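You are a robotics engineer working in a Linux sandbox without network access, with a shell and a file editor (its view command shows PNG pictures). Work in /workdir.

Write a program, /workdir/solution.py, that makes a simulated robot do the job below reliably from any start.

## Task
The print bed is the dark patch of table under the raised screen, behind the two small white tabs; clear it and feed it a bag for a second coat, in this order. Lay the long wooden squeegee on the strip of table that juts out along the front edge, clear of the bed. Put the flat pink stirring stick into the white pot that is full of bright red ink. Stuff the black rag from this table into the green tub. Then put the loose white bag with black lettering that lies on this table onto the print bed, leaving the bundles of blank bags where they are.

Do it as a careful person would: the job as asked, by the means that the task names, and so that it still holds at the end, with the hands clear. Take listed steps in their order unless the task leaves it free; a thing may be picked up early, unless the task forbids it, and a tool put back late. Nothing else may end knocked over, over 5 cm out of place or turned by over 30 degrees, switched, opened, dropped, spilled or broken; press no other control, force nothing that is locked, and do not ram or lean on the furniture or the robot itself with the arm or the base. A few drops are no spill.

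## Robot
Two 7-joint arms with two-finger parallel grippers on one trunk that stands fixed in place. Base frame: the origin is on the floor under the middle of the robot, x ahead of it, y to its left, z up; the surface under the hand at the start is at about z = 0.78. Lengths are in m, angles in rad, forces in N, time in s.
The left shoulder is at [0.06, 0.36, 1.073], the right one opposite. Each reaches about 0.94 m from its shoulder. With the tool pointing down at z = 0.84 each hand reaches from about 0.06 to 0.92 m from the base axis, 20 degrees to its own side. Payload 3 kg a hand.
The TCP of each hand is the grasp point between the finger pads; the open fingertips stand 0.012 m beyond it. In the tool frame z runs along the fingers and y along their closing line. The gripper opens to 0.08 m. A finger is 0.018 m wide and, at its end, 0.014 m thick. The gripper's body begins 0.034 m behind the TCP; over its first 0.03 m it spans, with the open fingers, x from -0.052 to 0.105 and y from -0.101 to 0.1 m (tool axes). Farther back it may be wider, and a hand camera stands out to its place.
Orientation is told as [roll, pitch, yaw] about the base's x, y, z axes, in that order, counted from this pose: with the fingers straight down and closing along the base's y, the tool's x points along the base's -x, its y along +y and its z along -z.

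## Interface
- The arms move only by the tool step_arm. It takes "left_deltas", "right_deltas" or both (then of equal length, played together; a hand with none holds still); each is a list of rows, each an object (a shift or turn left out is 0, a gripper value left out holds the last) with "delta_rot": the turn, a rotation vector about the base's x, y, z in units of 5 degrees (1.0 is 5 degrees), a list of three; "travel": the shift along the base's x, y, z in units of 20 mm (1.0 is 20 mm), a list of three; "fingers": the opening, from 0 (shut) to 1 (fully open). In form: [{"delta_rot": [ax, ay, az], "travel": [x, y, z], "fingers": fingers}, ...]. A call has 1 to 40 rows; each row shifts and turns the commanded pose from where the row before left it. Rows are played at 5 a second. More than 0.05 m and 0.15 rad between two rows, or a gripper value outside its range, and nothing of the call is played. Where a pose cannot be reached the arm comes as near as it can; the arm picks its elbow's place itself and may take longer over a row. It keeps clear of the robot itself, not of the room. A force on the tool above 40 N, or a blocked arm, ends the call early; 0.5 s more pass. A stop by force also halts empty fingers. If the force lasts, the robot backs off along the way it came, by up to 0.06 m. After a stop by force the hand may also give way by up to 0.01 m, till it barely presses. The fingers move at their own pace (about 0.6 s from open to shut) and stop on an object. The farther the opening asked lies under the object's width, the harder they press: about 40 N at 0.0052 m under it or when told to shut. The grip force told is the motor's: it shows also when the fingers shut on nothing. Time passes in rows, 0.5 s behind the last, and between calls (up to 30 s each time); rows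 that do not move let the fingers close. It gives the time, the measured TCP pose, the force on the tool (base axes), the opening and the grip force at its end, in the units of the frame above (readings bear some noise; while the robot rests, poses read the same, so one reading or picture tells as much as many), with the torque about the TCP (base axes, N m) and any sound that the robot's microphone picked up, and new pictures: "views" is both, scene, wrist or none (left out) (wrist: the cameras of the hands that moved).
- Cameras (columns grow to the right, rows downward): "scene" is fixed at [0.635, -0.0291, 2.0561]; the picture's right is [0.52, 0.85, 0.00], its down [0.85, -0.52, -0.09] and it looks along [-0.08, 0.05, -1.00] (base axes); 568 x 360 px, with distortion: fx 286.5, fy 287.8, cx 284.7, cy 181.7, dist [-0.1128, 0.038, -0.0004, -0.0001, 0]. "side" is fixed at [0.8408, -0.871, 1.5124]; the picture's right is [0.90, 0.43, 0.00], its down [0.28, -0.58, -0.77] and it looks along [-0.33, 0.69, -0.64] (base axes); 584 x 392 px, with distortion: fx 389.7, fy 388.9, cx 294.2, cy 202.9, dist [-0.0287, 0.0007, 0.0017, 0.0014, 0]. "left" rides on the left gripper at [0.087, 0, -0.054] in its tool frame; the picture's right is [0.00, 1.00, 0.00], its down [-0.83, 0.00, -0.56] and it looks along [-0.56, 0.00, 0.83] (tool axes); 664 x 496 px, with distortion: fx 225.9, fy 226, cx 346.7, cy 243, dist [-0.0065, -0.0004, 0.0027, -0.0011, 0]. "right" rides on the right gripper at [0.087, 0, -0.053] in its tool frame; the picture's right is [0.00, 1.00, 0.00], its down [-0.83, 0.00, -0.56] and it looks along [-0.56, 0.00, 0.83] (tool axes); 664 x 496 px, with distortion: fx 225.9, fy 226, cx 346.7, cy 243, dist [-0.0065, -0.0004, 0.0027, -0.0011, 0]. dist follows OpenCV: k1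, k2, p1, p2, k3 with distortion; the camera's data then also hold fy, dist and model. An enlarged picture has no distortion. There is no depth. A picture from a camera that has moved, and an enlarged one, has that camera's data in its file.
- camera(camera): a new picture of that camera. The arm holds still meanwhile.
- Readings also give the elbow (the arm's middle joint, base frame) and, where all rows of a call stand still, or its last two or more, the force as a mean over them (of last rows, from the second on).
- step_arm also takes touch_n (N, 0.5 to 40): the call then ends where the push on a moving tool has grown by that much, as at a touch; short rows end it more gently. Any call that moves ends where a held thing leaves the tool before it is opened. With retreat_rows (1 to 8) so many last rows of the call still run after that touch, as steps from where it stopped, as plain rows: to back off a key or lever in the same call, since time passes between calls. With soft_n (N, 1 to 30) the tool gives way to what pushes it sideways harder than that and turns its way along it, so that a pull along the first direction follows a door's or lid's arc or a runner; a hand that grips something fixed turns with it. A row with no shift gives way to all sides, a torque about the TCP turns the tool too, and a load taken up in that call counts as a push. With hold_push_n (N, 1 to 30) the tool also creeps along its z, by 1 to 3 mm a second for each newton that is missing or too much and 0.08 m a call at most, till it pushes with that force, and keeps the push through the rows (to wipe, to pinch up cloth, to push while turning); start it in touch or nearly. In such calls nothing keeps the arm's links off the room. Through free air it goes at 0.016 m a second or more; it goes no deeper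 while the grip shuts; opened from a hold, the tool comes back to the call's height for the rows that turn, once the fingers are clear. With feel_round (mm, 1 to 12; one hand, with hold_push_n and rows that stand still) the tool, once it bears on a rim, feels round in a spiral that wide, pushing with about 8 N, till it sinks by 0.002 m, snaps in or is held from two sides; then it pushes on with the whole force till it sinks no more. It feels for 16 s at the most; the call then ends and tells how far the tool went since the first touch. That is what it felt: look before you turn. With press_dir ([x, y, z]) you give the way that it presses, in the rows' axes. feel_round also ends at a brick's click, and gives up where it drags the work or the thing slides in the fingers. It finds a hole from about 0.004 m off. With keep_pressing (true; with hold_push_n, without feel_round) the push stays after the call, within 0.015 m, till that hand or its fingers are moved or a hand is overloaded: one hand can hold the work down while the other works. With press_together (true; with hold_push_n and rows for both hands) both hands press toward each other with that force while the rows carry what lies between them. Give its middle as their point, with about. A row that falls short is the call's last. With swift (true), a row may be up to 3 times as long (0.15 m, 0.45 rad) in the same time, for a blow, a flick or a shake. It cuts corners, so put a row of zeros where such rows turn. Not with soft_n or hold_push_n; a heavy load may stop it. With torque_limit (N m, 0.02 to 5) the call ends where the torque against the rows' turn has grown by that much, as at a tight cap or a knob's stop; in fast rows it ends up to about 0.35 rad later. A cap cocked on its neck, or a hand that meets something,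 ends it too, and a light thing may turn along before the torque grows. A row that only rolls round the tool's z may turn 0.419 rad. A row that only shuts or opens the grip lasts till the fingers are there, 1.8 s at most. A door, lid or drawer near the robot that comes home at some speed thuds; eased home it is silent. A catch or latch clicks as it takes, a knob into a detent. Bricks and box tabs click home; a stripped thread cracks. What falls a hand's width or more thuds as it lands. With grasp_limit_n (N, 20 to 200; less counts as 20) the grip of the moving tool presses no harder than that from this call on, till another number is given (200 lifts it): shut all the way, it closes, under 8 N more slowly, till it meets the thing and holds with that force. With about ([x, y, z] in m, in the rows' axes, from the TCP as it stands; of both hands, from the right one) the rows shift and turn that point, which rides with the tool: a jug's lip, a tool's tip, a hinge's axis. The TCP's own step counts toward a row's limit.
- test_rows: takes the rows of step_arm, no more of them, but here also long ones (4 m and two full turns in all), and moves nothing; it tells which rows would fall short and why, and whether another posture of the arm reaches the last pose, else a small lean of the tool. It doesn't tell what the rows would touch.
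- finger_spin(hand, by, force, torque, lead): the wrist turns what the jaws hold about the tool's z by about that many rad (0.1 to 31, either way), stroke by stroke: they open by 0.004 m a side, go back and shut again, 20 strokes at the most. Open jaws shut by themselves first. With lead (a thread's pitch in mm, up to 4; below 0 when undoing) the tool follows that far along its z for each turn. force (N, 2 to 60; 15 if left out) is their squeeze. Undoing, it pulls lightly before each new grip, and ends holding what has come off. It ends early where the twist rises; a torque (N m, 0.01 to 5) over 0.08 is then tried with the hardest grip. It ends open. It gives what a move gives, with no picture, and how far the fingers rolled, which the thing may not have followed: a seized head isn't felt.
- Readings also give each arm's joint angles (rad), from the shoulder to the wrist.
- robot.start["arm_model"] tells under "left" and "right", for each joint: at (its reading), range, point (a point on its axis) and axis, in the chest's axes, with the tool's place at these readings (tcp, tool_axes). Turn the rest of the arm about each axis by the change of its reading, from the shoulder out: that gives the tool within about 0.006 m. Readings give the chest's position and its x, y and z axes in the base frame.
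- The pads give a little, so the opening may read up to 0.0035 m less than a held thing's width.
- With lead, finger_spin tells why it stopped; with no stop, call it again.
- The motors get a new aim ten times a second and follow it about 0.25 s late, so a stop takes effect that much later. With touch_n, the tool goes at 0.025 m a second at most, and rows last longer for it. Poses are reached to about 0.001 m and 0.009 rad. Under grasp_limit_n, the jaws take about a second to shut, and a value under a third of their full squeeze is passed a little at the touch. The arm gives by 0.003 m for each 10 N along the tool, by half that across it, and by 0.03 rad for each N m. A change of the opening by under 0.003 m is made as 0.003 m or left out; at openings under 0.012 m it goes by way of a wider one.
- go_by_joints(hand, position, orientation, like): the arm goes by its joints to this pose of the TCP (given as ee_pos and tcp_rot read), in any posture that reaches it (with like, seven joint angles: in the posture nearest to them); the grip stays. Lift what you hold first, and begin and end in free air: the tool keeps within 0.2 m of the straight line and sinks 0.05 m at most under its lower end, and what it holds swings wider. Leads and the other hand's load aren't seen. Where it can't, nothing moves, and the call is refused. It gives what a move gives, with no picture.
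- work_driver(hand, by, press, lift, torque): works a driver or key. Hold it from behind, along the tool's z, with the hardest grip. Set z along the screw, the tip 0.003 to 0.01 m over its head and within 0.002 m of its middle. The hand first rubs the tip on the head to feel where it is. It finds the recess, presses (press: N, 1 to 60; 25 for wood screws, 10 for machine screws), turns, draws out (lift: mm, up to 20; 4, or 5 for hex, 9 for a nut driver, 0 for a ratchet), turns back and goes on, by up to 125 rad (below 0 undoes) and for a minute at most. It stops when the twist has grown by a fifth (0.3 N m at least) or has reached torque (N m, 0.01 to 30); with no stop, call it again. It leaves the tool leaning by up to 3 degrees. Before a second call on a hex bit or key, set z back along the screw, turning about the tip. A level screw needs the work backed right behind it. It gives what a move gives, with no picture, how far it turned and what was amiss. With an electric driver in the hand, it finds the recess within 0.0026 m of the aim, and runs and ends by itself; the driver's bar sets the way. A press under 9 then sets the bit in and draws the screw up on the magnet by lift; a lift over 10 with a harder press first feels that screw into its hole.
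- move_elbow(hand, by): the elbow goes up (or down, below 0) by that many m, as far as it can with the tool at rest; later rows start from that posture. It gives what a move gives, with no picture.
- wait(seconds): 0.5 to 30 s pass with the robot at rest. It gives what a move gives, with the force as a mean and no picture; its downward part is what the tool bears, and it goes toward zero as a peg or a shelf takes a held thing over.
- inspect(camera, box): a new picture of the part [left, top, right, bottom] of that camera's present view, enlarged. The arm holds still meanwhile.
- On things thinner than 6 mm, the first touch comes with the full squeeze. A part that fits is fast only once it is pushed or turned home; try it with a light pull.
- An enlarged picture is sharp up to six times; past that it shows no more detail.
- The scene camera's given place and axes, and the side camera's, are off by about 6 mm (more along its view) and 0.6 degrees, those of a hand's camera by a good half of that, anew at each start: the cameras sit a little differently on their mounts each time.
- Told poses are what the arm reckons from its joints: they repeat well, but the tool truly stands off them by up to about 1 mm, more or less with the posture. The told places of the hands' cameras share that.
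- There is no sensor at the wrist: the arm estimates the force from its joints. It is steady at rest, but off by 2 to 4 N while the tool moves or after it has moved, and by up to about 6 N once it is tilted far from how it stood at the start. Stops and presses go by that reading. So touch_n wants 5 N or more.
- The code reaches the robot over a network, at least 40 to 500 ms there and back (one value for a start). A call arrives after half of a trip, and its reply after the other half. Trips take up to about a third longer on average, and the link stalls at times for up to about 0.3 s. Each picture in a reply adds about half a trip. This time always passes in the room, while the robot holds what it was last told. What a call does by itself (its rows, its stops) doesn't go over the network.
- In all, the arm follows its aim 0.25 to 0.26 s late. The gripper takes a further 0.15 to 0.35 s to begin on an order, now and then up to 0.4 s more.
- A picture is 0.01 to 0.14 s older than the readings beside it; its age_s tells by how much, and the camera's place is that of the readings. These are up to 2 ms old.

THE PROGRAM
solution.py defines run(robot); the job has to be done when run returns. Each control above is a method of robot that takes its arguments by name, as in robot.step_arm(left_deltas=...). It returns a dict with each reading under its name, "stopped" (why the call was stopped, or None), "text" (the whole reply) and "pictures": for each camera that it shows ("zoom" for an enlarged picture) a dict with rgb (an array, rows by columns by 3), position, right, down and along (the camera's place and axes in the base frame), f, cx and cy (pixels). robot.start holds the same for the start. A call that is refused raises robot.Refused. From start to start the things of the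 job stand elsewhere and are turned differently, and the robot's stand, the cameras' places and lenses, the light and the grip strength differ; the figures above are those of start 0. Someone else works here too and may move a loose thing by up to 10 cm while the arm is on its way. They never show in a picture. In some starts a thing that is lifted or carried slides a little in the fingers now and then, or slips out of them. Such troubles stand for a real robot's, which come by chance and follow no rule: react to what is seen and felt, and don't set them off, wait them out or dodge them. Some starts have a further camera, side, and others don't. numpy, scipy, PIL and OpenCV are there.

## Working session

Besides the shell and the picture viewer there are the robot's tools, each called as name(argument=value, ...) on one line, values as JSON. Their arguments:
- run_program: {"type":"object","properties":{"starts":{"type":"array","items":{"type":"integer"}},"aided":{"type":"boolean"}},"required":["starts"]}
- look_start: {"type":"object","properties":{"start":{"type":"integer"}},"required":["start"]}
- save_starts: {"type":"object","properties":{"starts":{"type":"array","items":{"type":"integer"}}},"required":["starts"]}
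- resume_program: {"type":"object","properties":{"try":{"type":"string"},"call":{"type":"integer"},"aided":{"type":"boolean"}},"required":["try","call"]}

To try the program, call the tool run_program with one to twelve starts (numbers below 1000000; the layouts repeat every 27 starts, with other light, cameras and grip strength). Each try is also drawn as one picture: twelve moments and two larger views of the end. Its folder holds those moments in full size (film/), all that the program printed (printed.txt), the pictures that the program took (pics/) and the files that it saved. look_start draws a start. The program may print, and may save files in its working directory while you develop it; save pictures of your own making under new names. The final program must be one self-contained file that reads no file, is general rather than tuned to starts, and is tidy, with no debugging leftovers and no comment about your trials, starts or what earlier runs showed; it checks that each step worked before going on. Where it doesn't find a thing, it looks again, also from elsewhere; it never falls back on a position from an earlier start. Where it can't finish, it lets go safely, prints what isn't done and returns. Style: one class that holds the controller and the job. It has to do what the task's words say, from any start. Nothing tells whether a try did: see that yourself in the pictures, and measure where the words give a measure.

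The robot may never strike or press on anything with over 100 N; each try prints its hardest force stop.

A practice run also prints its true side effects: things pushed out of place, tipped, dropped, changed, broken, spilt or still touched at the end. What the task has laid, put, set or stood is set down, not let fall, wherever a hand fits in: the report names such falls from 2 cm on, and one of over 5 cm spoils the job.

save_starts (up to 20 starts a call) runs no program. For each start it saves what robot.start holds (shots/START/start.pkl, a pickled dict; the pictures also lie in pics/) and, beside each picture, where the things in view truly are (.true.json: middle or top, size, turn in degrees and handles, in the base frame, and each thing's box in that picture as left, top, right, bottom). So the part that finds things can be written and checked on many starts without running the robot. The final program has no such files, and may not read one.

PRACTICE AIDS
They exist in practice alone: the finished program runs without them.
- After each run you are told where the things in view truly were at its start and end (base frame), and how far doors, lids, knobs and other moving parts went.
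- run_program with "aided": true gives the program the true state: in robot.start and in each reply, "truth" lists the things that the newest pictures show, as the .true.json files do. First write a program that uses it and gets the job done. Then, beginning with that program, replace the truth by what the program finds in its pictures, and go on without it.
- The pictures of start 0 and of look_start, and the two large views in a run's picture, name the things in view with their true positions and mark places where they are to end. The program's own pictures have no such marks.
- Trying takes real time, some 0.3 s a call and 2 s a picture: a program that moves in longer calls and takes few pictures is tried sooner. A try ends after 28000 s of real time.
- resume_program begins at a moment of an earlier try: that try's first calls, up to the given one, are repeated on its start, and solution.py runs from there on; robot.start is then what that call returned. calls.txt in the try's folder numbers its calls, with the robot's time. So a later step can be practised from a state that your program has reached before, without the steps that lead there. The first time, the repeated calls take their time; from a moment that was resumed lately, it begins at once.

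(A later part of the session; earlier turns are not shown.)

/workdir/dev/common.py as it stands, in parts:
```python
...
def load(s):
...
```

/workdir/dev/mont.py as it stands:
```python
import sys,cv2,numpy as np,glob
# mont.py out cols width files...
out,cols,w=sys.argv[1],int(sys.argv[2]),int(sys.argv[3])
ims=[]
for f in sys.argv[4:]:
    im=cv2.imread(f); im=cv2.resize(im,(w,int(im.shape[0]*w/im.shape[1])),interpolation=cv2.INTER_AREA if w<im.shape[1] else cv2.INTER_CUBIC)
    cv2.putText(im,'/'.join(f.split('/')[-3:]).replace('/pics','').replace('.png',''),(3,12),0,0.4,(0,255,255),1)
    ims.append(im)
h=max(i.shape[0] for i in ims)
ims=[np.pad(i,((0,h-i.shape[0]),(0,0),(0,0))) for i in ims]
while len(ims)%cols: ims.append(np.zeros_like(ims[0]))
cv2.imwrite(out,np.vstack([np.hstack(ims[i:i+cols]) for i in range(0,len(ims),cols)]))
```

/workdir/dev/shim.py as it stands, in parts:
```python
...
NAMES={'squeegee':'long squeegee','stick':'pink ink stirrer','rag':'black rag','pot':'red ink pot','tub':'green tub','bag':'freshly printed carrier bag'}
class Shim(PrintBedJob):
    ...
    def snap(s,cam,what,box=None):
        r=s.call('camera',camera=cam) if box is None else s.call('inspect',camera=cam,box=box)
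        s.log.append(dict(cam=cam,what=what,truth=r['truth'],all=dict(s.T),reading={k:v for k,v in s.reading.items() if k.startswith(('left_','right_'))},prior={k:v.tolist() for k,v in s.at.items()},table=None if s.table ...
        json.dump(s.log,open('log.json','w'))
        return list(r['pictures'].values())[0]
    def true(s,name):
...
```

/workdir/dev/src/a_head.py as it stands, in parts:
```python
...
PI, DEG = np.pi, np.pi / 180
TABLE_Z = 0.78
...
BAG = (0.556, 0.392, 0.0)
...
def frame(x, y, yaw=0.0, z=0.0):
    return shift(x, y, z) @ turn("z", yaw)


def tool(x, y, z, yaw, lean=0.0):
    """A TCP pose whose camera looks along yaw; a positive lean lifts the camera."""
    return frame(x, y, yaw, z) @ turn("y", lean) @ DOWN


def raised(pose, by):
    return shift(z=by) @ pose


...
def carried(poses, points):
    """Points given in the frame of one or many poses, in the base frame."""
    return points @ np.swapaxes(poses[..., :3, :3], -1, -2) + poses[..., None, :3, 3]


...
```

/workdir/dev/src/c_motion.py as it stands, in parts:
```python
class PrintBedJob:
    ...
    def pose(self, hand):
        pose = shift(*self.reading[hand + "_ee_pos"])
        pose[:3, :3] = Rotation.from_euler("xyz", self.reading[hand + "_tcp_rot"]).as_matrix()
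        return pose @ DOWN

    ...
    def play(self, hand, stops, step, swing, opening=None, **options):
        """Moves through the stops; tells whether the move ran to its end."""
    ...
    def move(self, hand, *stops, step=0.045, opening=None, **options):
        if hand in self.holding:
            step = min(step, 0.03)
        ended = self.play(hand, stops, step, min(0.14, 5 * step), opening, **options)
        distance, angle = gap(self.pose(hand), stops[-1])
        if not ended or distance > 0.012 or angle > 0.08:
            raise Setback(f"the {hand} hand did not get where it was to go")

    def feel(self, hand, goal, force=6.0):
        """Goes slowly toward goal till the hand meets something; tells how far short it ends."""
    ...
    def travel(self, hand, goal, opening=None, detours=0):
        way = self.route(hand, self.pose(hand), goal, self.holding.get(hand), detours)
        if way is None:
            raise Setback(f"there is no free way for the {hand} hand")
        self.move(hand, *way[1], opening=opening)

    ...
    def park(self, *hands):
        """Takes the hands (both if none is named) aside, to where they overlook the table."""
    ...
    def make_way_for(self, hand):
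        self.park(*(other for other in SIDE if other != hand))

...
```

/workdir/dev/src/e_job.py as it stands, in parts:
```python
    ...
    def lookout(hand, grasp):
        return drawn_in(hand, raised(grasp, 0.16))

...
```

run_program(starts=[1,2,7,10,11,25], aided=true)

```text
start 1: the program ran to its end; ended at 201 s after 118 calls; force stops 0; side effects: none; picture: runs/012_start1/film.png
truly, at the start (base frame, m): long squeegee middle [0.561, -0.09, 0.822], turned -62.0 degrees; table front strip top [0.325, -0.595, 0.78], turned -90.0 degrees; pink ink stirrer middle [0.862, 0.014, 0.783], turned 150.0 degrees; red ink pot middle [0.299, -0.168, 0.828], turned 76.0 degrees; black rag middle [0.709, -0.332, 0.789], its own corners [[0.641, -0.384, 0.78], [0.773, -0.389, 0.78], [0.78, -0.267, 0.78], [0.628, -0.268, 0.784]], 72% lying open; green tub middle [0.447, -0.47, 0.835], turned 173.0 degrees; freshly printed carrier bag middle [0.713, 0.413, 0.812], its own corners [[0.742, 0.755, 0.819], [0.391, 0.33, 0.78], [0.681, 0.08, 0.78], [1.033, 0.495, 0.782]], 100% lying open; print bed top [0.742, -0.143, 0.78], turned -90.0 degrees; lid middle [0.727, -0.566, 1.008], turned 4.0 degrees
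truly, at the end (base frame, m): long squeegee middle [0.273, -0.593, 0.79], turned -89.0 degrees; table front strip top [0.325, -0.595, 0.78], turned -90.0 degrees; pink ink stirrer middle [0.286, -0.156, 0.854], turned 134.0 degrees; red ink pot middle [0.299, -0.168, 0.828], turned 76.0 degrees; black rag middle [0.445, -0.476, 0.816], its own corners [[0.392, -0.476, 0.785], [0.436, -0.522, 0.784], [0.477, -0.474, 0.784], [0.467, -0.428, 0.784]], 25% lying open; green tub middle [0.447, -0.47, 0.835], turned 173.0 degrees; freshly printed carrier bag middle [0.732, -0.142, 0.781], its own corners [[0.524, 0.132, 0.78], [0.546, -0.428, 0.78], [0.938, -0.416, 0.787], [0.924, 0.144, 0.78]], 100% lying open; print bed top [0.742, -0.143, 0.78], turned -90.0 degrees
truly, parts that move: left wing screw turns from 0 (shut) to 180 (open) degrees: -0 at the start, -0 to -0 on the way, -0 at the end; printing screen turns from 0 (shut) to 100 (open) degrees: 100 at the start, 100 to 100 on the way, 100 at the end; middle wing screw turns from 0 (shut) to 180 (open) degrees: -0 at the start, -0 to -0 on the way, -0 at the end; right wing screw turns from 0 (shut) to 180 (open) degrees: -0 at the start, -0 to -0 on the way, -0 at the end
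Done: finding the things
  plan squeegee right [0.57 0.78] -> [0.33 1.58] 8.6s
  took squeegee 0.024 0.8462
  look 43.1 right squeegee moved 0.004 1
Done: laying the squeegee on the front strip
  plan stick left [ 0.81 -2.48] -> [ 0.54 -1.97] 5.0s
  took stick 0.0274 0.7954
   stick in hand off [ 0.     0.001 -0.001] 68
Done: putting the stick into the red ink
  plan rag right [0.65 0.74] -> [0.4  0.54] 9.6s
  took rag 0.0026 0.7936
   rag [0.445, -0.476, 0.816] 0.862
Done: stuffing the rag into the green tub
  plan bag left [ 0.51 -1.2 ] -> [ 0.79 -0.36] 3.7s
  look 154.2 left bag moved 0.051 12
  plan bag right [ 0.78 -2.67] -> [ 0.68 -2.32] 5.1s
  look 182.3 right bag moved 0.011 2
  plan bag right [ 0.68 -2.28] -> [ 0.68 -2.32] 0.2s
  look 194.0 right bag moved 0.008 2
Done: putting the bag onto the print bed
real 555s

start 2: the program ran to its end; ended at 211 s after 118 calls; force stops 0; side effects: none; picture: runs/012_start2/film.png
truly, at the start (base frame, m): long squeegee middle [0.562, -0.016, 0.822], turned 122.0 degrees; pink ink stirrer middle [0.768, -0.014, 0.783], turned 133.0 degrees; red ink pot middle [0.35, 0.064, 0.828], turned -167.0 degrees; black rag middle [0.709, -0.282, 0.789], its own corners [[0.64, -0.334, 0.78], [0.773, -0.339, 0.78], [0.78, -0.218, 0.78], [0.628, -0.218, 0.784]], 72% lying open; green tub middle [0.282, -0.442, 0.835], turned -163.0 degrees; freshly printed carrier bag middle [0.713, 0.463, 0.812], its own corners [[0.742, 0.805, 0.819], [0.391, 0.38, 0.78], [0.681, 0.13, 0.78], [1.033, 0.545, 0.782]], 100% lying open; print bed top [0.742, -0.093, 0.78], turned -90.0 degrees; lid middle [0.727, -0.516, 1.008], turned 4.0 degrees; large thinner bottle middle [0.727, -0.516, 0.896], turned 4.0 degrees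; green ink pot middle [0.625, -0.55, 0.828], turned -50.0 degrees; red tool tin middle [0.85, -0.503, 0.865], turned -85.0 degrees
truly, at the end (base frame, m): long squeegee middle [0.319, -0.183, 0.79], turned 91.0 degrees; table front strip top [0.325, -0.545, 0.78], turned -90.0 degrees; pink ink stirrer middle [0.338, 0.051, 0.854], turned -135.0 degrees; red ink pot middle [0.35, 0.064, 0.828], turned -167.0 degrees; black rag middle [0.275, -0.44, 0.805], its own corners [[0.275, -0.476, 0.788], [0.29, -0.386, 0.794], [0.237, -0.411, 0.784], [0.227, -0.45, 0.784]], 31% lying open; green tub middle [0.282, -0.442, 0.835], turned -163.0 degrees; freshly printed carrier bag middle [0.737, -0.092, 0.782], its own corners [[0.531, 0.184, 0.78], [0.548, -0.376, 0.78], [0.939, -0.367, 0.794], [0.931, 0.192, 0.78]], 100% lying open; print bed top [0.742, -0.093, 0.78], turned -90.0 degrees
truly, parts that move: printing screen turns from 0 (shut) to 100 (open) degrees: 100 at the start, 100 to 100 on the way, 100 at the end
Done: finding the things
  plan squeegee left [0.63 0.42] -> [0.61 0.32] 11.3s
  took squeegee 0.0242 0.8452
  look 46.2 left squeegee moved 0.004 1
Done: laying the squeegee on the front strip
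  plan stick right [0.77 1.  ] -> [0.47 2.15] 8.0s
  took stick 0.0273 0.7956
   stick in hand off [-0.001  0.     0.   ] 68
Done: putting the stick into the red ink
  plan rag right [ 0.65 -2.48] -> [ 0.24 -0.96] 0.8s
  took rag 0.0023 0.7939
   rag [0.275, -0.44, 0.805] 0.847
Done: stuffing the rag into the green tub
  plan bag left [ 0.5 -1.3] -> [ 0.79 -0.34] 3.3s
  look 163.4 left bag moved 0.071 17
  plan bag right [ 0.77 -2.57] -> [ 0.68 -2.39] 5.2s
  look 192.0 right bag moved 0.012 2
  plan bag right [ 0.68 -2.36] -> [ 0.68 -2.39] 0.2s
Done: putting the bag onto the print bed
real 573s

start 7: the program ran to its end; ended at 238 s after 136 calls; force stops 0; side effects: none; picture: runs/012_start7/film.png
truly, at the start (base frame, m): long squeegee middle [0.846, 0.042, 0.821], turned -24.0 degrees; table front strip top [0.325, -0.545, 0.78], turned -90.0 degrees; pink ink stirrer middle [0.854, -0.097, 0.783], turned 172.0 degrees; red ink pot middle [0.243, -0.071, 0.828], turned -124.0 degrees; black rag middle [0.709, -0.282, 0.789], its own corners [[0.64, -0.334, 0.78], [0.773, -0.339, 0.78], [0.78, -0.218, 0.78], [0.628, -0.218, 0.784]], 72% lying open; green tub middle [0.314, -0.234, 0.835], turned 173.0 degrees; freshly printed carrier bag middle [0.713, 0.463, 0.812], its own corners [[0.742, 0.805, 0.819], [0.391, 0.38, 0.78], [0.681, 0.13, 0.78], [1.033, 0.545, 0.782]], 100% lying open; print bed top [0.742, -0.093, 0.78], turned -90.0 degrees; lid middle [0.727, -0.516, 1.008], turned 4.0 degrees
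truly, at the end (base frame, m): long squeegee middle [0.281, -0.543, 0.79], turned -92.0 degrees; table front strip top [0.325, -0.545, 0.78], turned -90.0 degrees; pink ink stirrer middle [0.23, -0.083, 0.854], turned -136.0 degrees; red ink pot middle [0.243, -0.071, 0.828], turned -124.0 degrees; black rag middle [0.312, -0.23, 0.809], its own corners [[0.287, -0.185, 0.784], [0.273, -0.273, 0.819], [0.356, -0.244, 0.784], [0.312, -0.204, 0.788]], 30% lying open; green tub middle [0.314, -0.234, 0.835], turned 173.0 degrees; freshly printed carrier bag middle [0.738, -0.091, 0.781], its own corners [[0.535, 0.186, 0.78], [0.547, -0.373, 0.785], [0.938, -0.369, 0.785], [0.935, 0.19, 0.78]], 100% lying open; print bed top [0.742, -0.093, 0.78], turned -90.0 degrees
truly, parts that move: printing screen turns from 0 (shut) to 100 (open) degrees: 100 at the start, 100 to 100 on the way, 100 at the end; right wing screw turns from 0 (shut) to 180 (open) degrees: -0 at the start, -0 to -0 on the way, -0 at the end
Done: finding the things
  plan squeegee left [ 0.85 -2.39] -> [ 0.57 -2.32] 8.7s
  took squeegee 0.024 0.8459
  plan squeegee right [ 0.64 -2.02] -> [ 0.29 -1.75] 12.6s
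  took squeegee 0.024 0.8467
  look 85.4 right squeegee moved 0.004 2
Done: laying the squeegee on the front strip
  plan stick right [0.78 1.86] -> [0.31 1.51] 1.1s
  took stick 0.0276 0.7957
   stick in hand off [-0.  0.  0.] 68
Done: putting the stick into the red ink
  plan rag right [0.65 0.67] -> [ 0.28 -0.72] 0.9s
  took rag 0.0025 0.7942
   rag [0.312, -0.23, 0.809] 0.86
Done: stuffing the rag into the green tub
  plan bag left [ 0.5 -1.3] -> [ 0.79 -0.34] 3.8s
  look 192.8 left bag moved 0.053 15
  plan bag right [ 0.78 -2.61] -> [ 0.68 -2.39] 5.9s
  look 219.6 right bag moved 0.010 2
  plan bag right [ 0.68 -2.35] -> [ 0.68 -2.39] 0.2s
Done: putting the bag onto the print bed
real 616s

start 10: the program ran to its end; ended at 833 s after 588 calls; force stops 0; side effects: none; picture: runs/012_start10/film.png
truly, at the start (base frame, m): long squeegee middle [0.681, 0.305, 0.821], turned 54.0 degrees; table front strip top [0.757, -0.156, 0.78], turned -45.0 degrees; pink ink stirrer middle [0.829, 0.626, 0.783], turned -155.0 degrees; red ink pot middle [0.322, 0.343, 0.828], turned -158.0 degrees; black rag middle [0.843, 0.302, 0.789], its own corners [[0.83, 0.217, 0.78], [0.928, 0.307, 0.78], [0.847, 0.398, 0.78], [0.74, 0.29, 0.784]], 72% lying open; green tub middle [0.463, 0.117, 0.835], turned 81.0 degrees; freshly printed carrier bag middle [0.318, 0.832, 0.812], its own corners [[0.096, 1.094, 0.819], [0.15, 0.545, 0.78], [0.531, 0.574, 0.78], [0.486, 1.116, 0.782]], 100% lying open; print bed top [0.732, 0.459, 0.78], turned -45.0 degrees
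truly, at the end (base frame, m): long squeegee middle [0.677, -0.062, 0.79], turned 136.0 degrees; table front strip top [0.757, -0.156, 0.78], turned -45.0 degrees; pink ink stirrer middle [0.304, 0.343, 0.854], turned -179.0 degrees; red ink pot middle [0.322, 0.343, 0.828], turned -158.0 degrees; black rag middle [0.453, 0.118, 0.825], its own corners [[0.432, 0.085, 0.788], [0.454, 0.06, 0.794], [0.492, 0.165, 0.784], [0.443, 0.168, 0.786]], 18% lying open; green tub middle [0.463, 0.117, 0.835], turned 81.0 degrees; freshly printed carrier bag middle [0.716, 0.445, 0.783], its own corners [[0.373, 0.476, 0.78], [0.807, 0.122, 0.78], [1.049, 0.412, 0.812], [0.635, 0.778, 0.78]], 100% lying open; print bed top [0.732, 0.459, 0.78], turned -45.0 degrees
truly, parts that move: printing screen turns from 0 (shut) to 100 (open) degrees: 100 at the start, 100 to 100 on the way, 100 at the end
d 0.042 10
  plan bag left [0.78 0.39] -> [0.77 0.22] 2.6s
  look 351.4 left bag moved 0.037 9
  plan bag left [0.78 0.39] -> [0.77 0.22] 2.4s
  look 367.2 left bag moved 0.041 10
  plan bag left [0.78 0.38] -> [0.77 0.22] 1.9s
  look 383.2 left bag moved 0.036 8
  plan bag left [0.78 0.38] -> [0.77 0.22] 2.2s
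  look 398.3 left bag moved 0.039 9
  plan bag left [0.78 0.38] -> [0.77 0.22] 3.5s
  look 414.8 left bag moved 0.034 7
  plan bag left [0.78 0.37] -> [0.77 0.22] 3.0s
  look 443.8 left bag moved 0.036 8
  plan bag left [0.78 0.37] -> [0.77 0.22] 2.5s
  look 458.6 left bag moved 0.036 8
  plan bag left [0.78 0.37] -> [0.77 0.22] 2.3s
  look 473.5 left bag moved 0.036 8
  plan bag left [0.78 0.37] -> [0.77 0.22] 3.6s
  look 488.3 left bag moved 0.034 8
  plan bag left [0.78 0.36] -> [0.77 0.22] 3.0s
  look 503.7 left bag moved 0.034 8
  plan bag left [0.78 0.36] -> [0.77 0.22] 2.8s
  look 520.2 left bag moved 0.033 7
  plan bag left [0.78 0.35] -> [0.77 0.22] 2.7s
  look 535.6 left bag moved 0.030 7
  plan bag left [0.78 0.35] -> [0.77 0.22] 2.4s
  look 550.5 left bag moved 0.030 7
  plan bag left [0.78 0.35] -> [0.77 0.22] 3.7s
  look 578.9 left bag moved 0.030 6
  plan bag left [0.78 0.34] -> [0.77 0.22] 3.0s
  look 594.6 left bag moved 0.031 7
  plan bag left [0.78 0.34] -> [0.77 0.22] 3.8s
  look 610.4 left bag moved 0.028 7
  plan bag left [0.78 0.33] -> [0.77 0.22] 2.7s
  look 626.8 left bag moved 0.029 6
  plan bag left [0.78 0.33] -> [0.77 0.22] 2.4s
  look 643.1 left bag moved 0.026 6
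  plan bag left [0.78 0.33] -> [0.77 0.22] 2.3s
  look 658.5 left bag moved 0.026 6
  plan bag left [0.78 0.33] -> [0.77 0.22] 2.9s
  look 673.8 left bag moved 0.023 6
  plan bag left [0.78 0.33] -> [0.77 0.22] 5.3s
  look 689.5 left bag moved 0.024 5
  plan bag left [0.78 0.32] -> [0.77 0.22] 3.2s
  look 718.4 left bag moved 0.023 5
  plan bag left [0.77 0.31] -> [0.77 0.22] 2.8s
  look 732.7 left bag moved 0.023 5
  plan bag left [0.77 0.31] -> [0.77 0.22] 2.6s
  look 749.0 left bag moved 0.021 5
  plan bag left [0.77 0.31] -> [0.77 0.22] 2.4s
  look 764.2 left bag moved 0.019 4
  plan bag left [0.77 0.3 ] -> [0.77 0.22] 3.6s
  look 779.3 left bag moved 0.019 4
  plan bag left [0.77 0.3 ] -> [0.77 0.22] 3.5s
  look 793.7 left bag moved 0.022 5
  plan bag left [0.78 0.3 ] -> [0.77 0.22] 3.5s
  look 808.5 left bag moved 0.021 5
  plan bag left [0.78 0.3 ] -> [0.77 0.22] 3.3s
  look 822.6 left bag moved 0.022 5
Done: putting the bag onto the print bed
real 7744s

start 11: the program ran to its end; ended at 243 s after 119 calls; force stops 0; side effects: none; picture: runs/012_start11/film.png
truly, at the start (base frame, m): long squeegee middle [0.614, -0.038, 0.79], turned -59.0 degrees; table front strip top [0.325, -0.545, 0.78], turned -90.0 degrees; pink ink stirrer middle [0.886, 0.039, 0.783], turned 138.0 degrees; red ink pot middle [0.432, -0.029, 0.828], turned 90.0 degrees; black rag middle [0.709, -0.282, 0.789], its own corners [[0.64, -0.334, 0.78], [0.773, -0.339, 0.78], [0.78, -0.218, 0.78], [0.628, -0.218, 0.784]], 72% lying open; green tub middle [0.423, -0.492, 0.835], turned 15.0 degrees; freshly printed carrier bag middle [0.713, 0.463, 0.812], its own corners [[0.742, 0.805, 0.819], [0.391, 0.38, 0.78], [0.681, 0.13, 0.78], [1.033, 0.545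, 0.782]], 100% lying open; print bed top [0.742, -0.093, 0.78], turned -90.0 degrees; lid middle [0.727, -0.516, 1.008], turned 4.0 degrees; large thinner bottle middle [0.727, -0.516, 0.896], turned 4.0 degrees; green ink pot middle [0.625, -0.55, 0.828], turned -50.0 degrees; red tool tin middle [0.85, -0.503, 0.865], turned -85.0 degrees
truly, at the end (base frame, m): long squeegee middle [0.277, -0.103, 0.79], turned -90.0 degrees; table front strip top [0.325, -0.545, 0.78], turned -90.0 degrees; pink ink stirrer middle [0.417, -0.021, 0.854], turned 150.0 degrees; red ink pot middle [0.432, -0.029, 0.828], turned 90.0 degrees; black rag middle [0.427, -0.496, 0.815], its own corners [[0.462, -0.511, 0.786], [0.459, -0.459, 0.784], [0.389, -0.501, 0.784], [0.433, -0.541, 0.785]], 26% lying open; green tub middle [0.423, -0.492, 0.835], turned 15.0 degrees; freshly printed carrier bag middle [0.731, -0.104, 0.783], its own corners [[0.527, 0.172, 0.78], [0.555, -0.362, 0.849], [0.929, -0.383, 0.792], [0.927, 0.177, 0.78]], 100% lying open; print bed top [0.742, -0.093, 0.78], turned -90.0 degrees
truly, parts that move: printing screen turns from 0 (shut) to 100 (open) degrees: 100 at the start, 100 to 100 on the way, 100 at the end
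Done: finding the things
  plan squeegee left [0.69 0.37] -> [0.52 0.33] 13.9s
  took squeegee 0.0612 0.803
  look 55.6 left squeegee moved 0.003 0
Done: laying the squeegee on the front strip
  plan stick left [ 0.82 -2.75] -> [ 0.49 -2.05] 1.5s
  took stick 0.0275 0.7964
   stick in hand off [-0.001  0.001  0.   ] 68
Done: putting the stick into the red ink
  plan rag right [ 0.65 -2.48] -> [ 0.39 -0.17] 10.7s
  took rag 0.0024 0.7941
   rag [0.427, -0.496, 0.815] 0.867
Done: stuffing the rag into the green tub
  plan bag left [ 0.5 -1.3] -> [ 0.79 -0.34] 4.0s
  look 184.4 left bag moved 0.096 24
  plan bag right [ 0.78 -2.45] -> [ 0.68 -2.39] 5.5s
  look 216.2 right bag moved 0.013 2
  plan bag right [ 0.68 -2.36] -> [ 0.68 -2.39] 0.5s
  look 232.4 right bag moved 0.006 1
Done: putting the bag onto the print bed
real 609s

start 25: the program ran to its end; ended at 219 s after 118 calls; force stops 0; side effects: none; picture: runs/012_start25/film.png
truly, at the start (base frame, m): long squeegee middle [0.581, 0.129, 0.821], turned -23.0 degrees; table front strip top [0.325, -0.345, 0.78], turned -90.0 degrees; pink ink stirrer middle [0.916, 0.244, 0.783], turned 12.0 degrees; red ink pot middle [0.285, 0.146, 0.828], turned 7.0 degrees; black rag middle [0.709, -0.082, 0.789], its own corners [[0.641, -0.134, 0.78], [0.773, -0.139, 0.78], [0.78, -0.018, 0.78], [0.628, -0.018, 0.784]], 72% lying open; green tub middle [0.394, -0.098, 0.835], turned -88.0 degrees; freshly printed carrier bag middle [0.713, 0.663, 0.812], its own corners [[0.742, 1.005, 0.819], [0.391, 0.58, 0.78], [0.681, 0.33, 0.78], [1.033, 0.745, 0.782]], 100% lying open; print bed top [0.742, 0.107, 0.78], turned -90.0 degrees; lid middle [0.727, -0.316, 1.008], turned 4.0 degrees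; large thinner bottle middle [0.727, -0.316, 0.896], turned 4.0 degrees
truly, at the end (base frame, m): long squeegee middle [0.379, -0.382, 0.79], turned -91.0 degrees; table front strip top [0.325, -0.345, 0.78], turned -90.0 degrees; pink ink stirrer middle [0.269, 0.155, 0.854], turned -30.0 degrees; red ink pot middle [0.285, 0.146, 0.828], turned 7.0 degrees; black rag middle [0.404, -0.104, 0.812], its own corners [[0.376, -0.152, 0.789], [0.408, -0.138, 0.784], [0.406, -0.048, 0.784], [0.35, -0.101, 0.785]], 25% lying open; green tub middle [0.394, -0.098, 0.835], turned -88.0 degrees; freshly printed carrier bag middle [0.741, 0.109, 0.781], its own corners [[0.541, 0.388, 0.78], [0.546, -0.172, 0.78], [0.939, -0.171, 0.781], [0.941, 0.389, 0.78]], 100% lying open; print bed top [0.742, 0.107, 0.78], turned -90.0 degrees
truly, parts that move: printing screen turns from 0 (shut) to 100 (open) degrees: 100 at the start, 100 to 100 on the way, 100 at the end
Done: finding the things
  plan squeegee left [0.57 0.8 ] -> [0.8 0.4] 13.8s
  took squeegee 0.0241 0.8467
laying the squeegee on the front strip: the left hand did not get where it was to go
Done: laying the squeegee on the front strip
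  plan stick left [ 0.8  -1.98] -> [ 0.26 -2.39] 1.8s
  look 66.0 left stick moved 0.023 0
  plan stick left [ 0.78 -1.97] -> [ 0.26 -2.39] 0.9s
  look 68.6 left stick moved 0.030 0
  plan stick left [ 0.75 -1.95] -> [ 0.26 -2.39] 1.0s
  took stick 0.0179 0.7952
   stick in hand off [-0.    -0.001 -0.   ] 68
Done: putting the stick into the red ink
  plan rag right [0.71 0.38] -> [0.42 0.12] 8.2s
  took rag 0.0023 0.7942
   rag [0.404, -0.104, 0.812] 0.862
Done: stuffing the rag into the green tub
  plan bag left [ 0.5 -1.7] -> [ 0.79 -0.29] 5.5s
  look 185.5 left bag moved 0.083 20
  plan bag right [ 0.7  -2.48] -> [ 0.66 -2.7 ] 5.6s
Done: putting the bag onto the print bed
real 526s
```

```bash
cd /workdir
head -40 runs/012_start10/printed.txt
```

```text
Done: finding the things
  plan squeegee left [ 0.62 -1.33] -> [0.74 0.63] 9.9s
  took squeegee 0.024 0.8466
  look 47.1 left squeegee moved 0.006 1
Done: laying the squeegee on the front strip
  plan stick left [ 0.75 -2.24] -> [ 0.22 -2.28] 3.1s
  took stick 0.0274 0.7955
   stick in hand off [ 0.004  0.    -0.003] 70
Done: putting the stick into the red ink
  plan rag left [0.79 0.07] -> [0.47 0.02] 7.5s
  took rag 0.0027 0.7932
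   rag [0.453, 0.118, 0.825] 0.87
Done: stuffing the rag into the green tub
  plan bag left [ 0.35 -1.36] -> [0.8  0.01] 2.1s
  look 165.4 left bag moved 0.092 19
  plan bag left [0.75 0.51] -> [0.77 0.22] 2.7s
  look 182.5 left bag moved 0.061 13
  plan bag left [0.77 0.44] -> [0.77 0.22] 4.1s
  look 198.1 left bag moved 0.055 12
  plan bag left [0.78 0.43] -> [0.77 0.22] 2.1s
  look 213.6 left bag moved 0.052 12
  plan bag left [0.79 0.43] -> [0.77 0.22] 2.2s
  look 229.2 left bag moved 0.048 11
  plan bag left [0.79 0.42] -> [0.77 0.22] 4.0s
  look 244.6 left bag moved 0.049 11
  plan bag left [0.79 0.42] -> [0.77 0.22] 4.3s
  look 260.0 left bag moved 0.047 11
  plan bag left [0.79 0.41] -> [0.77 0.22] 2.3s
  look 276.8 left bag moved 0.045 10
  plan bag left [0.78 0.4 ] -> [0.77 0.22] 2.5s
  look 305.8 left bag moved 0.041 10
  plan bag left [0.79 0.4 ] -> [0.77 0.22] 4.3s
  look 321.1 left bag moved 0.043 10
  plan bag left [0.79 0.4 ] -> [0.77 0.22] 3.5s
  look 336.0 left bag moved 0.042 10
  plan bag left [0.78 0.39] -> [0.77 0.22] 2.6s
  look 351.4 left bag moved 0.037 9
  plan bag left [0.78 0.39] -> [0.77 0.22] 2.4s
  look 367.2 left bag moved 0.041 10
  plan bag left [0.78 0.38] -> [0.77 0.22] 1.9s
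```

View /workdir/runs/012_start10/film.png

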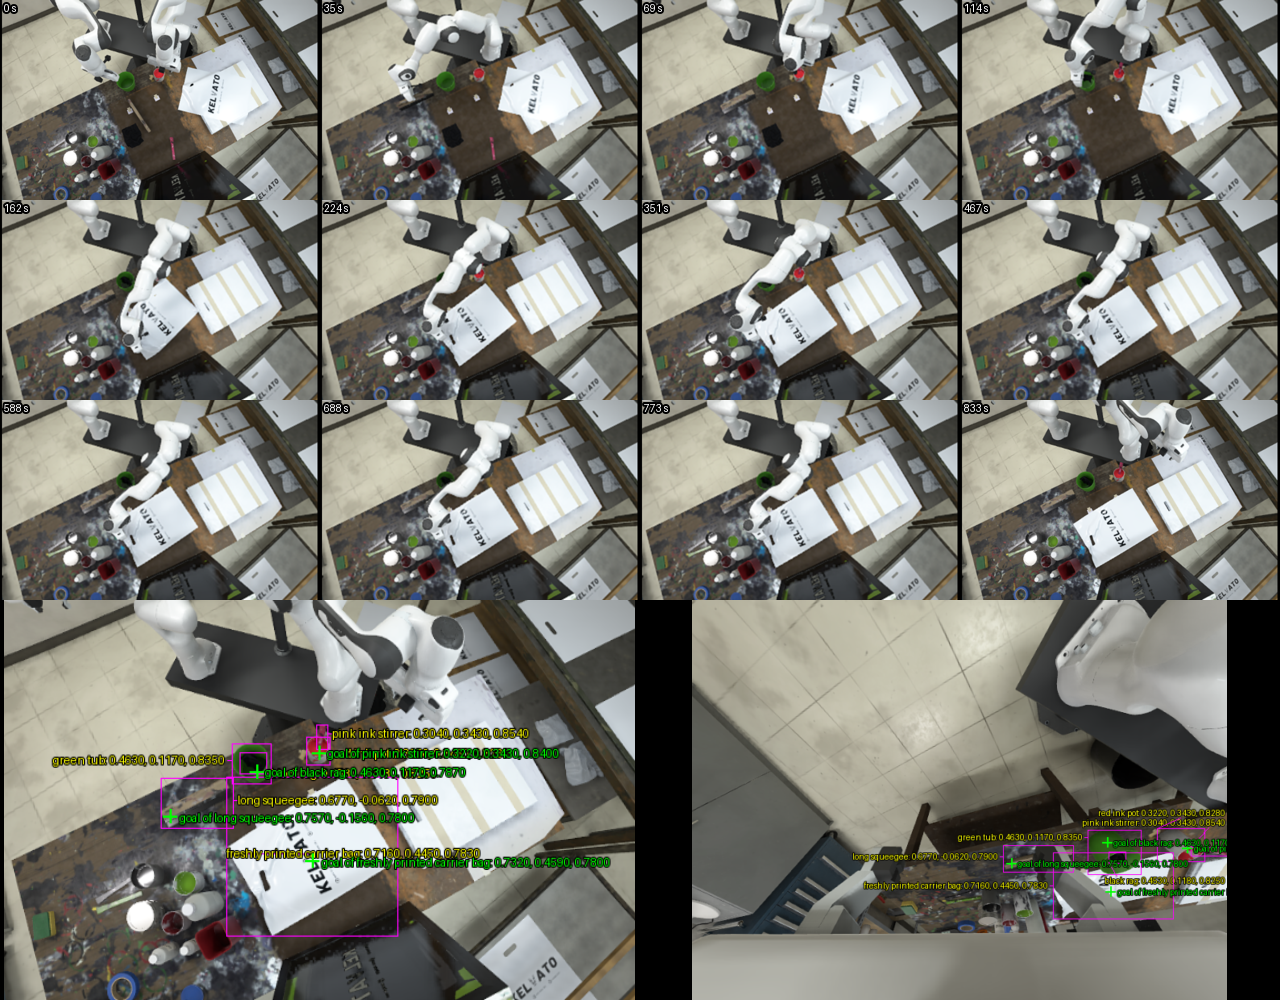

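View /workdir/runs/012_start11/film.png

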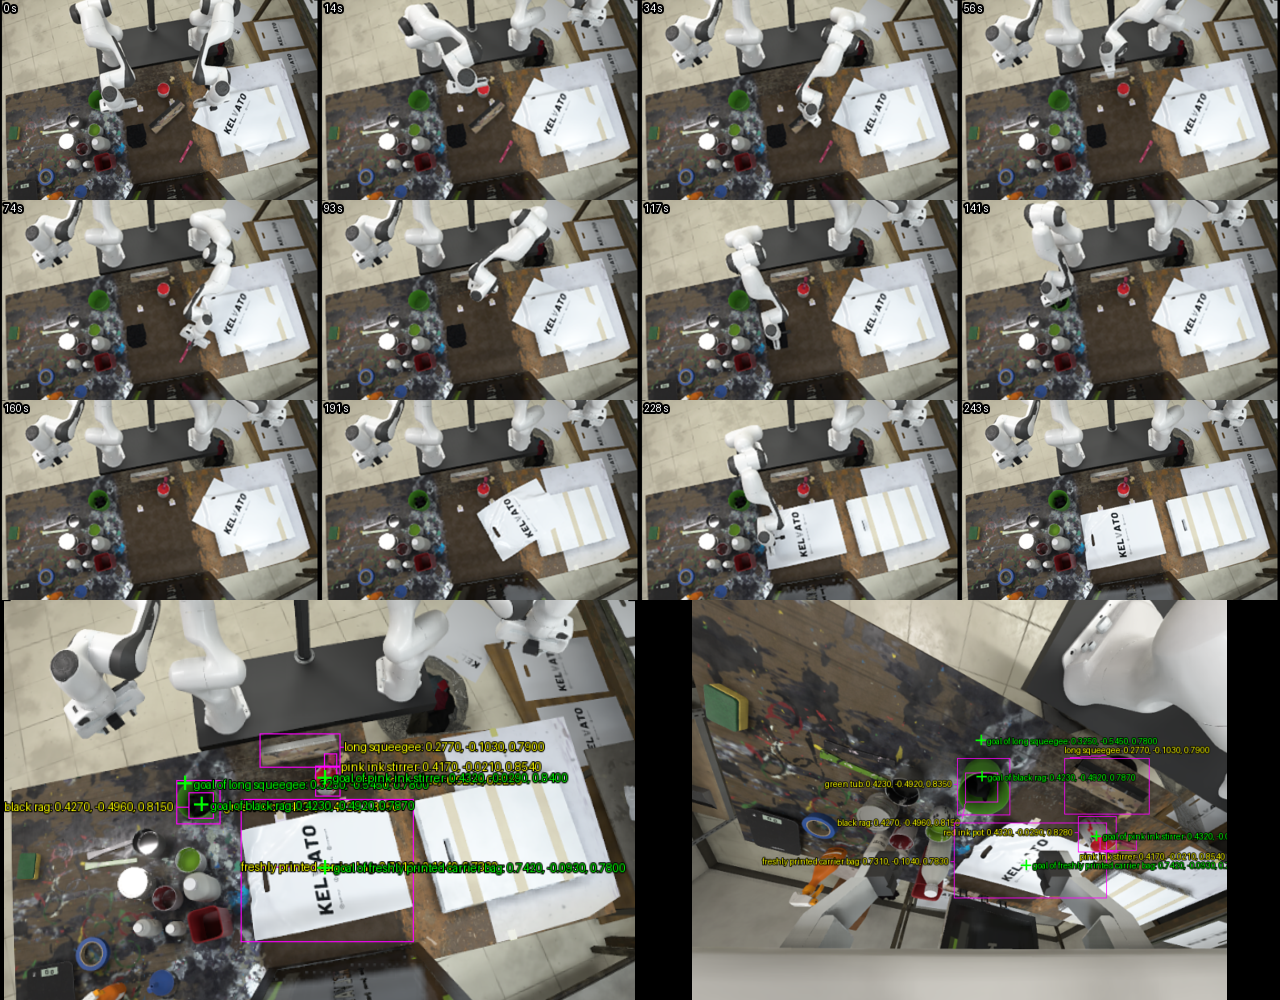

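```bash
cd /workdir && python - <<'E'
import json,glob,numpy as np
for r in ['012_start10','012_start11']:
    L=json.load(open(f'runs/{r}/log.json'))
    fs=sorted([f for f in glob.glob(f'runs/{r}/pics/*.png') if '/000_' not in f],key=lambda f:int(f.split('/')[-1].split('_')[0]))
    n=0
    for l,f in zip(L,fs):
        if l['what']=='bag':
            T=np.array(l['table']); b=l['all']['freshly printed carrier bag']
            C=(np.array(b['own_corners'])-T[:3,3])@T[:3,:3]
            h=l['cam']; p=(np.array(l['reading'][h+'_ee_pos'])-T[:3,3])@T[:3,:3]
            print(f.split('/')[-1],np.round(C,3).tolist(),b['top_z'],'tcp',np.round(p,3),np.round(l['reading'][h+'_tcp_rot'],2))
            n+=1
            if n>11: break
E
```

```text
096_left.png [[-0.001, 0.899, 0.039], [-0.351, 0.472, 0.0], [-0.061, 0.223, 0.0], [0.291, 0.639, 0.002]] 0.822 tcp [-0.194  0.361  0.173] [-0.    0.01 -1.48]
098_left.png [[-0.001, 0.899, 0.039], [-0.351, 0.472, 0.0], [-0.061, 0.223, 0.0], [0.291, 0.639, 0.002]] 0.822 tcp [-0.195  0.361  0.173] [-0.   -0.   -1.48]
108_left.png [[-0.348, 0.256, 0.026], [-0.171, -0.272, 0.002], [0.187, -0.152, 0.033], [0.024, 0.363, 0.035]] 0.815 tcp [-0.006 -0.163  0.214] [ 0.01 -0.   -0.8 ]
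111_left.png [[-0.348, 0.256, 0.026], [-0.171, -0.272, 0.002], [0.187, -0.152, 0.033], [0.024, 0.363, 0.035]] 0.815 tcp [-0.126 -0.219  0.173] [-0.   -0.   -0.46]
113_left.png [[-0.348, 0.256, 0.026], [-0.171, -0.272, 0.002], [0.187, -0.152, 0.033], [0.024, 0.363, 0.035]] 0.815 tcp [-0.127 -0.219  0.173] [ 0.    0.   -0.48]
122_left.png [[-0.315, 0.249, 0.0], [-0.183, -0.295, 0.0], [0.185, -0.209, 0.033], [0.076, 0.331, 0.0]] 0.813 tcp [-0.131 -0.242  0.211] [ 0.   -0.   -0.79]
125_left.png [[-0.315, 0.249, 0.0], [-0.183, -0.295, 0.0], [0.185, -0.209, 0.033], [0.076, 0.331, 0.0]] 0.813 tcp [-0.134 -0.246  0.174] [-0.    0.   -0.56]
127_left.png [[-0.315, 0.249, 0.0], [-0.183, -0.295, 0.0], [0.185, -0.209, 0.033], [0.076, 0.331, 0.0]] 0.813 tcp [-0.133 -0.247  0.173] [ 0.   -0.   -0.57]
135_left.png [[-0.305, 0.24, 0.0], [-0.18, -0.305, 0.0], [0.19, -0.224, 0.033], [0.086, 0.318, 0.0]] 0.813 tcp [-0.13  -0.243  0.211] [-0.   -0.   -0.79]
138_left.png [[-0.305, 0.24, 0.0], [-0.18, -0.305, 0.0], [0.19, -0.224, 0.033], [0.086, 0.318, 0.0]] 0.813 tcp [-0.129 -0.257  0.173] [ 0.   -0.   -0.58]
141_left.png [[-0.305, 0.24, 0.0], [-0.18, -0.305, 0.0], [0.19, -0.224, 0.033], [0.086, 0.318, 0.0]] 0.813 tcp [-0.129 -0.257  0.172] [ 0.    0.   -0.57]
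149_left.png [[-0.303, 0.236, 0.0], [-0.179, -0.309, 0.0], [0.191, -0.229, 0.033], [0.09, 0.313, 0.0]] 0.813 tcp [-0.131 -0.243  0.211] [ 0.   -0.   -0.79]
101_left.png [[0.0, 0.898, 0.039], [-0.351, 0.473, 0.0], [-0.061, 0.223, 0.0], [0.291, 0.638, 0.002]] 0.822 tcp [-0.195  0.362  0.174] [ 0.   -0.   -2.27]
103_left.png [[0.0, 0.898, 0.039], [-0.351, 0.473, 0.0], [-0.061, 0.223, 0.0], [0.291, 0.638, 0.002]] 0.822 tcp [-0.195  0.361  0.172] [ 0.   -0.   -2.26]
112_left.png [[-0.342, 0.488, 0.0], [-0.147, -0.018, 0.065], [0.205, 0.096, 0.007], [0.016, 0.615, 0.038]] 0.845 tcp [-0.     0.071  0.212] [ 0.    0.   -1.63]
117_right.png [[-0.342, 0.488, 0.0], [-0.147, -0.018, 0.065], [0.205, 0.096, 0.007], [0.016, 0.615, 0.038]] 0.845 tcp [0.016 0.072 0.174] [-0.   -0.   -1.22]
119_right.png [[-0.342, 0.488, 0.0], [-0.147, -0.018, 0.065], [0.205, 0.096, 0.007], [0.016, 0.615, 0.038]] 0.845 tcp [0.017 0.072 0.173] [ 0.    0.   -1.21]
128_right.png [[-0.222, 0.269, 0.0], [-0.187, -0.257, 0.075], [0.185, -0.283, 0.01], [0.178, 0.276, 0.0]] 0.855 tcp [-0.    -0.243  0.212] [ 0.    0.01 -1.57]
131_right.png [[-0.222, 0.269, 0.0], [-0.187, -0.257, 0.075], [0.185, -0.283, 0.01], [0.178, 0.276, 0.0]] 0.855 tcp [-0.003 -0.235  0.172] [-0.   -0.   -1.54]
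133_right.png [[-0.222, 0.269, 0.0], [-0.187, -0.257, 0.075], [0.185, -0.283, 0.01], [0.178, 0.276, 0.0]] 0.855 tcp [-0.002 -0.235  0.172] [ 0.    0.   -1.53]
141_right.png [[-0.215, 0.265, 0.0], [-0.187, -0.269, 0.069], [0.187, -0.29, 0.012], [0.185, 0.27, 0.0]] 0.849 tcp [-0.001 -0.243  0.212] [ 0.   -0.01 -1.56]
```

```bash
cd /workdir && python dev/mont.py out/m.png 3 600 runs/012_start11/pics/{112_left,119_right,141_right}.png runs/012_start10/pics/{108_left,113_left,127_left}.png; grep -n "" runs/012_start11/calls.txt | sed -n 70,90p
```

```text
70:70 149.3 s camera
71:71 149.8 s inspect
72:72 150.4 s camera
73:73 150.9 s camera
74:74 155.3 s step_arm
75:75 155.6 s camera
76:76 159.7 s step_arm
77:77 160.1 s test_rows
78:78 164.6 s step_arm
79:79 164.9 s camera
80:80 166.9 s step_arm
81:81 167.3 s camera
82:82 168.9 s step_arm
83:83 173.0 s step_arm
84:84 174.3 s step_arm
85:85 181.2 s step_arm
86:86 182.6 s step_arm
87:87 184.4 s step_arm
88:88 184.7 s camera
89:89 191.1 s step_arm
90:90 191.4 s test_rows
```

View /workdir/out/m.png

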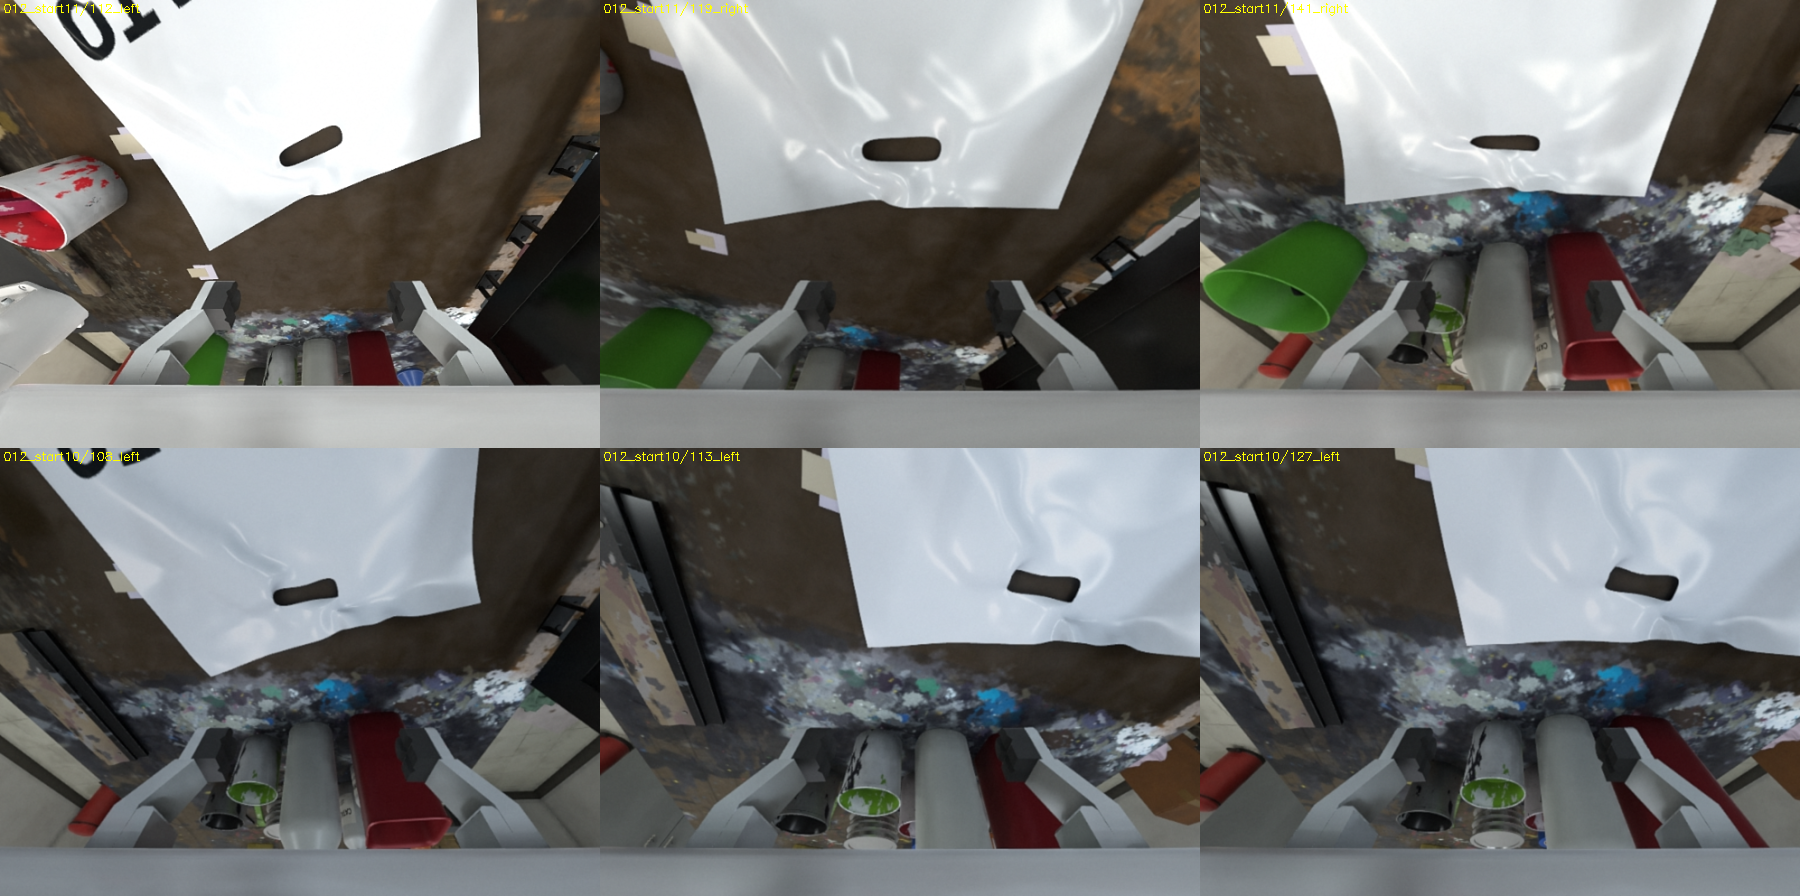

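```bash
cd /workdir
cat > dev/xbag.py <<'E'

class X(Shim):
    def setup(s,x,y,yaw=0):
        s.table=frame(x,y,yaw,TABLE_Z); s.snap('scene','x')
        for n in ('pot','tub','bag'): s.true(n)
    def show(s,cam='scene',tag=''):
        s.snap(cam,'bag'); b=s.T[NAMES['bag']]
        C=carried(np.linalg.inv(s.table),np.array(b['own_corners']))
        u=(C[0]+C[3]-C[1]-C[2])/2
        print(tag,'centre',np.round(C.mean(0)[:2],3),'head %.1f'%(np.arctan2(u[1],u[0])/DEG),'z',np.round(C[:,2],3),'top %.3f'%(b['top_z']-.78),'t',s.reading['t'])
        s.at['bag']=s.table@frame(*C.mean(0)[:2],np.arctan2(u[1],u[0]))
    def press(s,hand,pose,opening):
        s.make_way_for(hand); s.travel(hand,raised(pose,0.12),opening=opening)
        s.move(hand,raised(pose,0.04)); s.feel(hand,raised(pose,-0.008))
        print('  touch z %.4f'%s.pose(hand)[2,3]); return s.pose(hand)
    def slide(s,hand,stops,n,step=0.02):
        z=s.pose(hand)[2,3]
        s.play(hand,[raised(p,z-p[2,3]) for p in stops],step,0.08,hold_push_n=n)
        print('  slid z %.4f'%s.pose(hand)[2,3],s.reading[hand+'_force'])
    def up(s,hand):
        s.move(hand,raised(s.pose(hand),0.04),step=0.02); s.move(hand,s.lookout(hand,s.pose(hand)))
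E
cat > dev/x1.py <<'E'
def run(robot):
    j=X(robot); j.setup(0.742,-0.093); j.show()
    h='left'; T=j.table; F=-BAG[0]/2
    p=j.press(h,j.at['bag']@tool(F+0.045,0.125,0.013,PI),0.0)
    y0=50.4*DEG+PI
    j.slide(h,[T@tool(-0.275,0.34,0,y0+14*DEG)],4); j.show()
    j.slide(h,[T@tool(-0.14,0.2,0,y0+40*DEG)],4); j.show()
    j.up(h); j.show(h,'after 1')
    h='right'
    hold=tool(F+0.115,0,0.013,PI)
    b=j.at['bag']; j.press(h,b@hold,0.08); 
    g=T@frame(0,0,PI/2)
    j.slide(h,[g@hold],8); j.show()
    j.up(h); j.show(h,'after 2')
    hold=tool(F+0.115,0,0.013,PI)
    j.press(h,j.at['bag']@hold,0.08); j.slide(h,[T@frame(0.02,0.02,PI/2+8*DEG)@hold],8); j.up(h); j.show(h,'want .02 .02 98')
    j.press(h,j.at['bag']@hold,0.08); j.slide(h,[g@hold],4); j.up(h); j.show(h,'want 0 0 90')
    j.park(); j.show('side')
E
cat > dev/bx.sh <<'E'
#!/bin/sh
cd /workdir && cat dev/src/a_head.py dev/src/c_motion.py dev/src/e_job.py dev/shim.py dev/xbag.py dev/$1.py > solution.py && python -c "import ast;ast.parse(open('solution.py').read())"
E
chmod +x dev/bx.sh; dev/bx.sh x1
```

```text
(no output)
```

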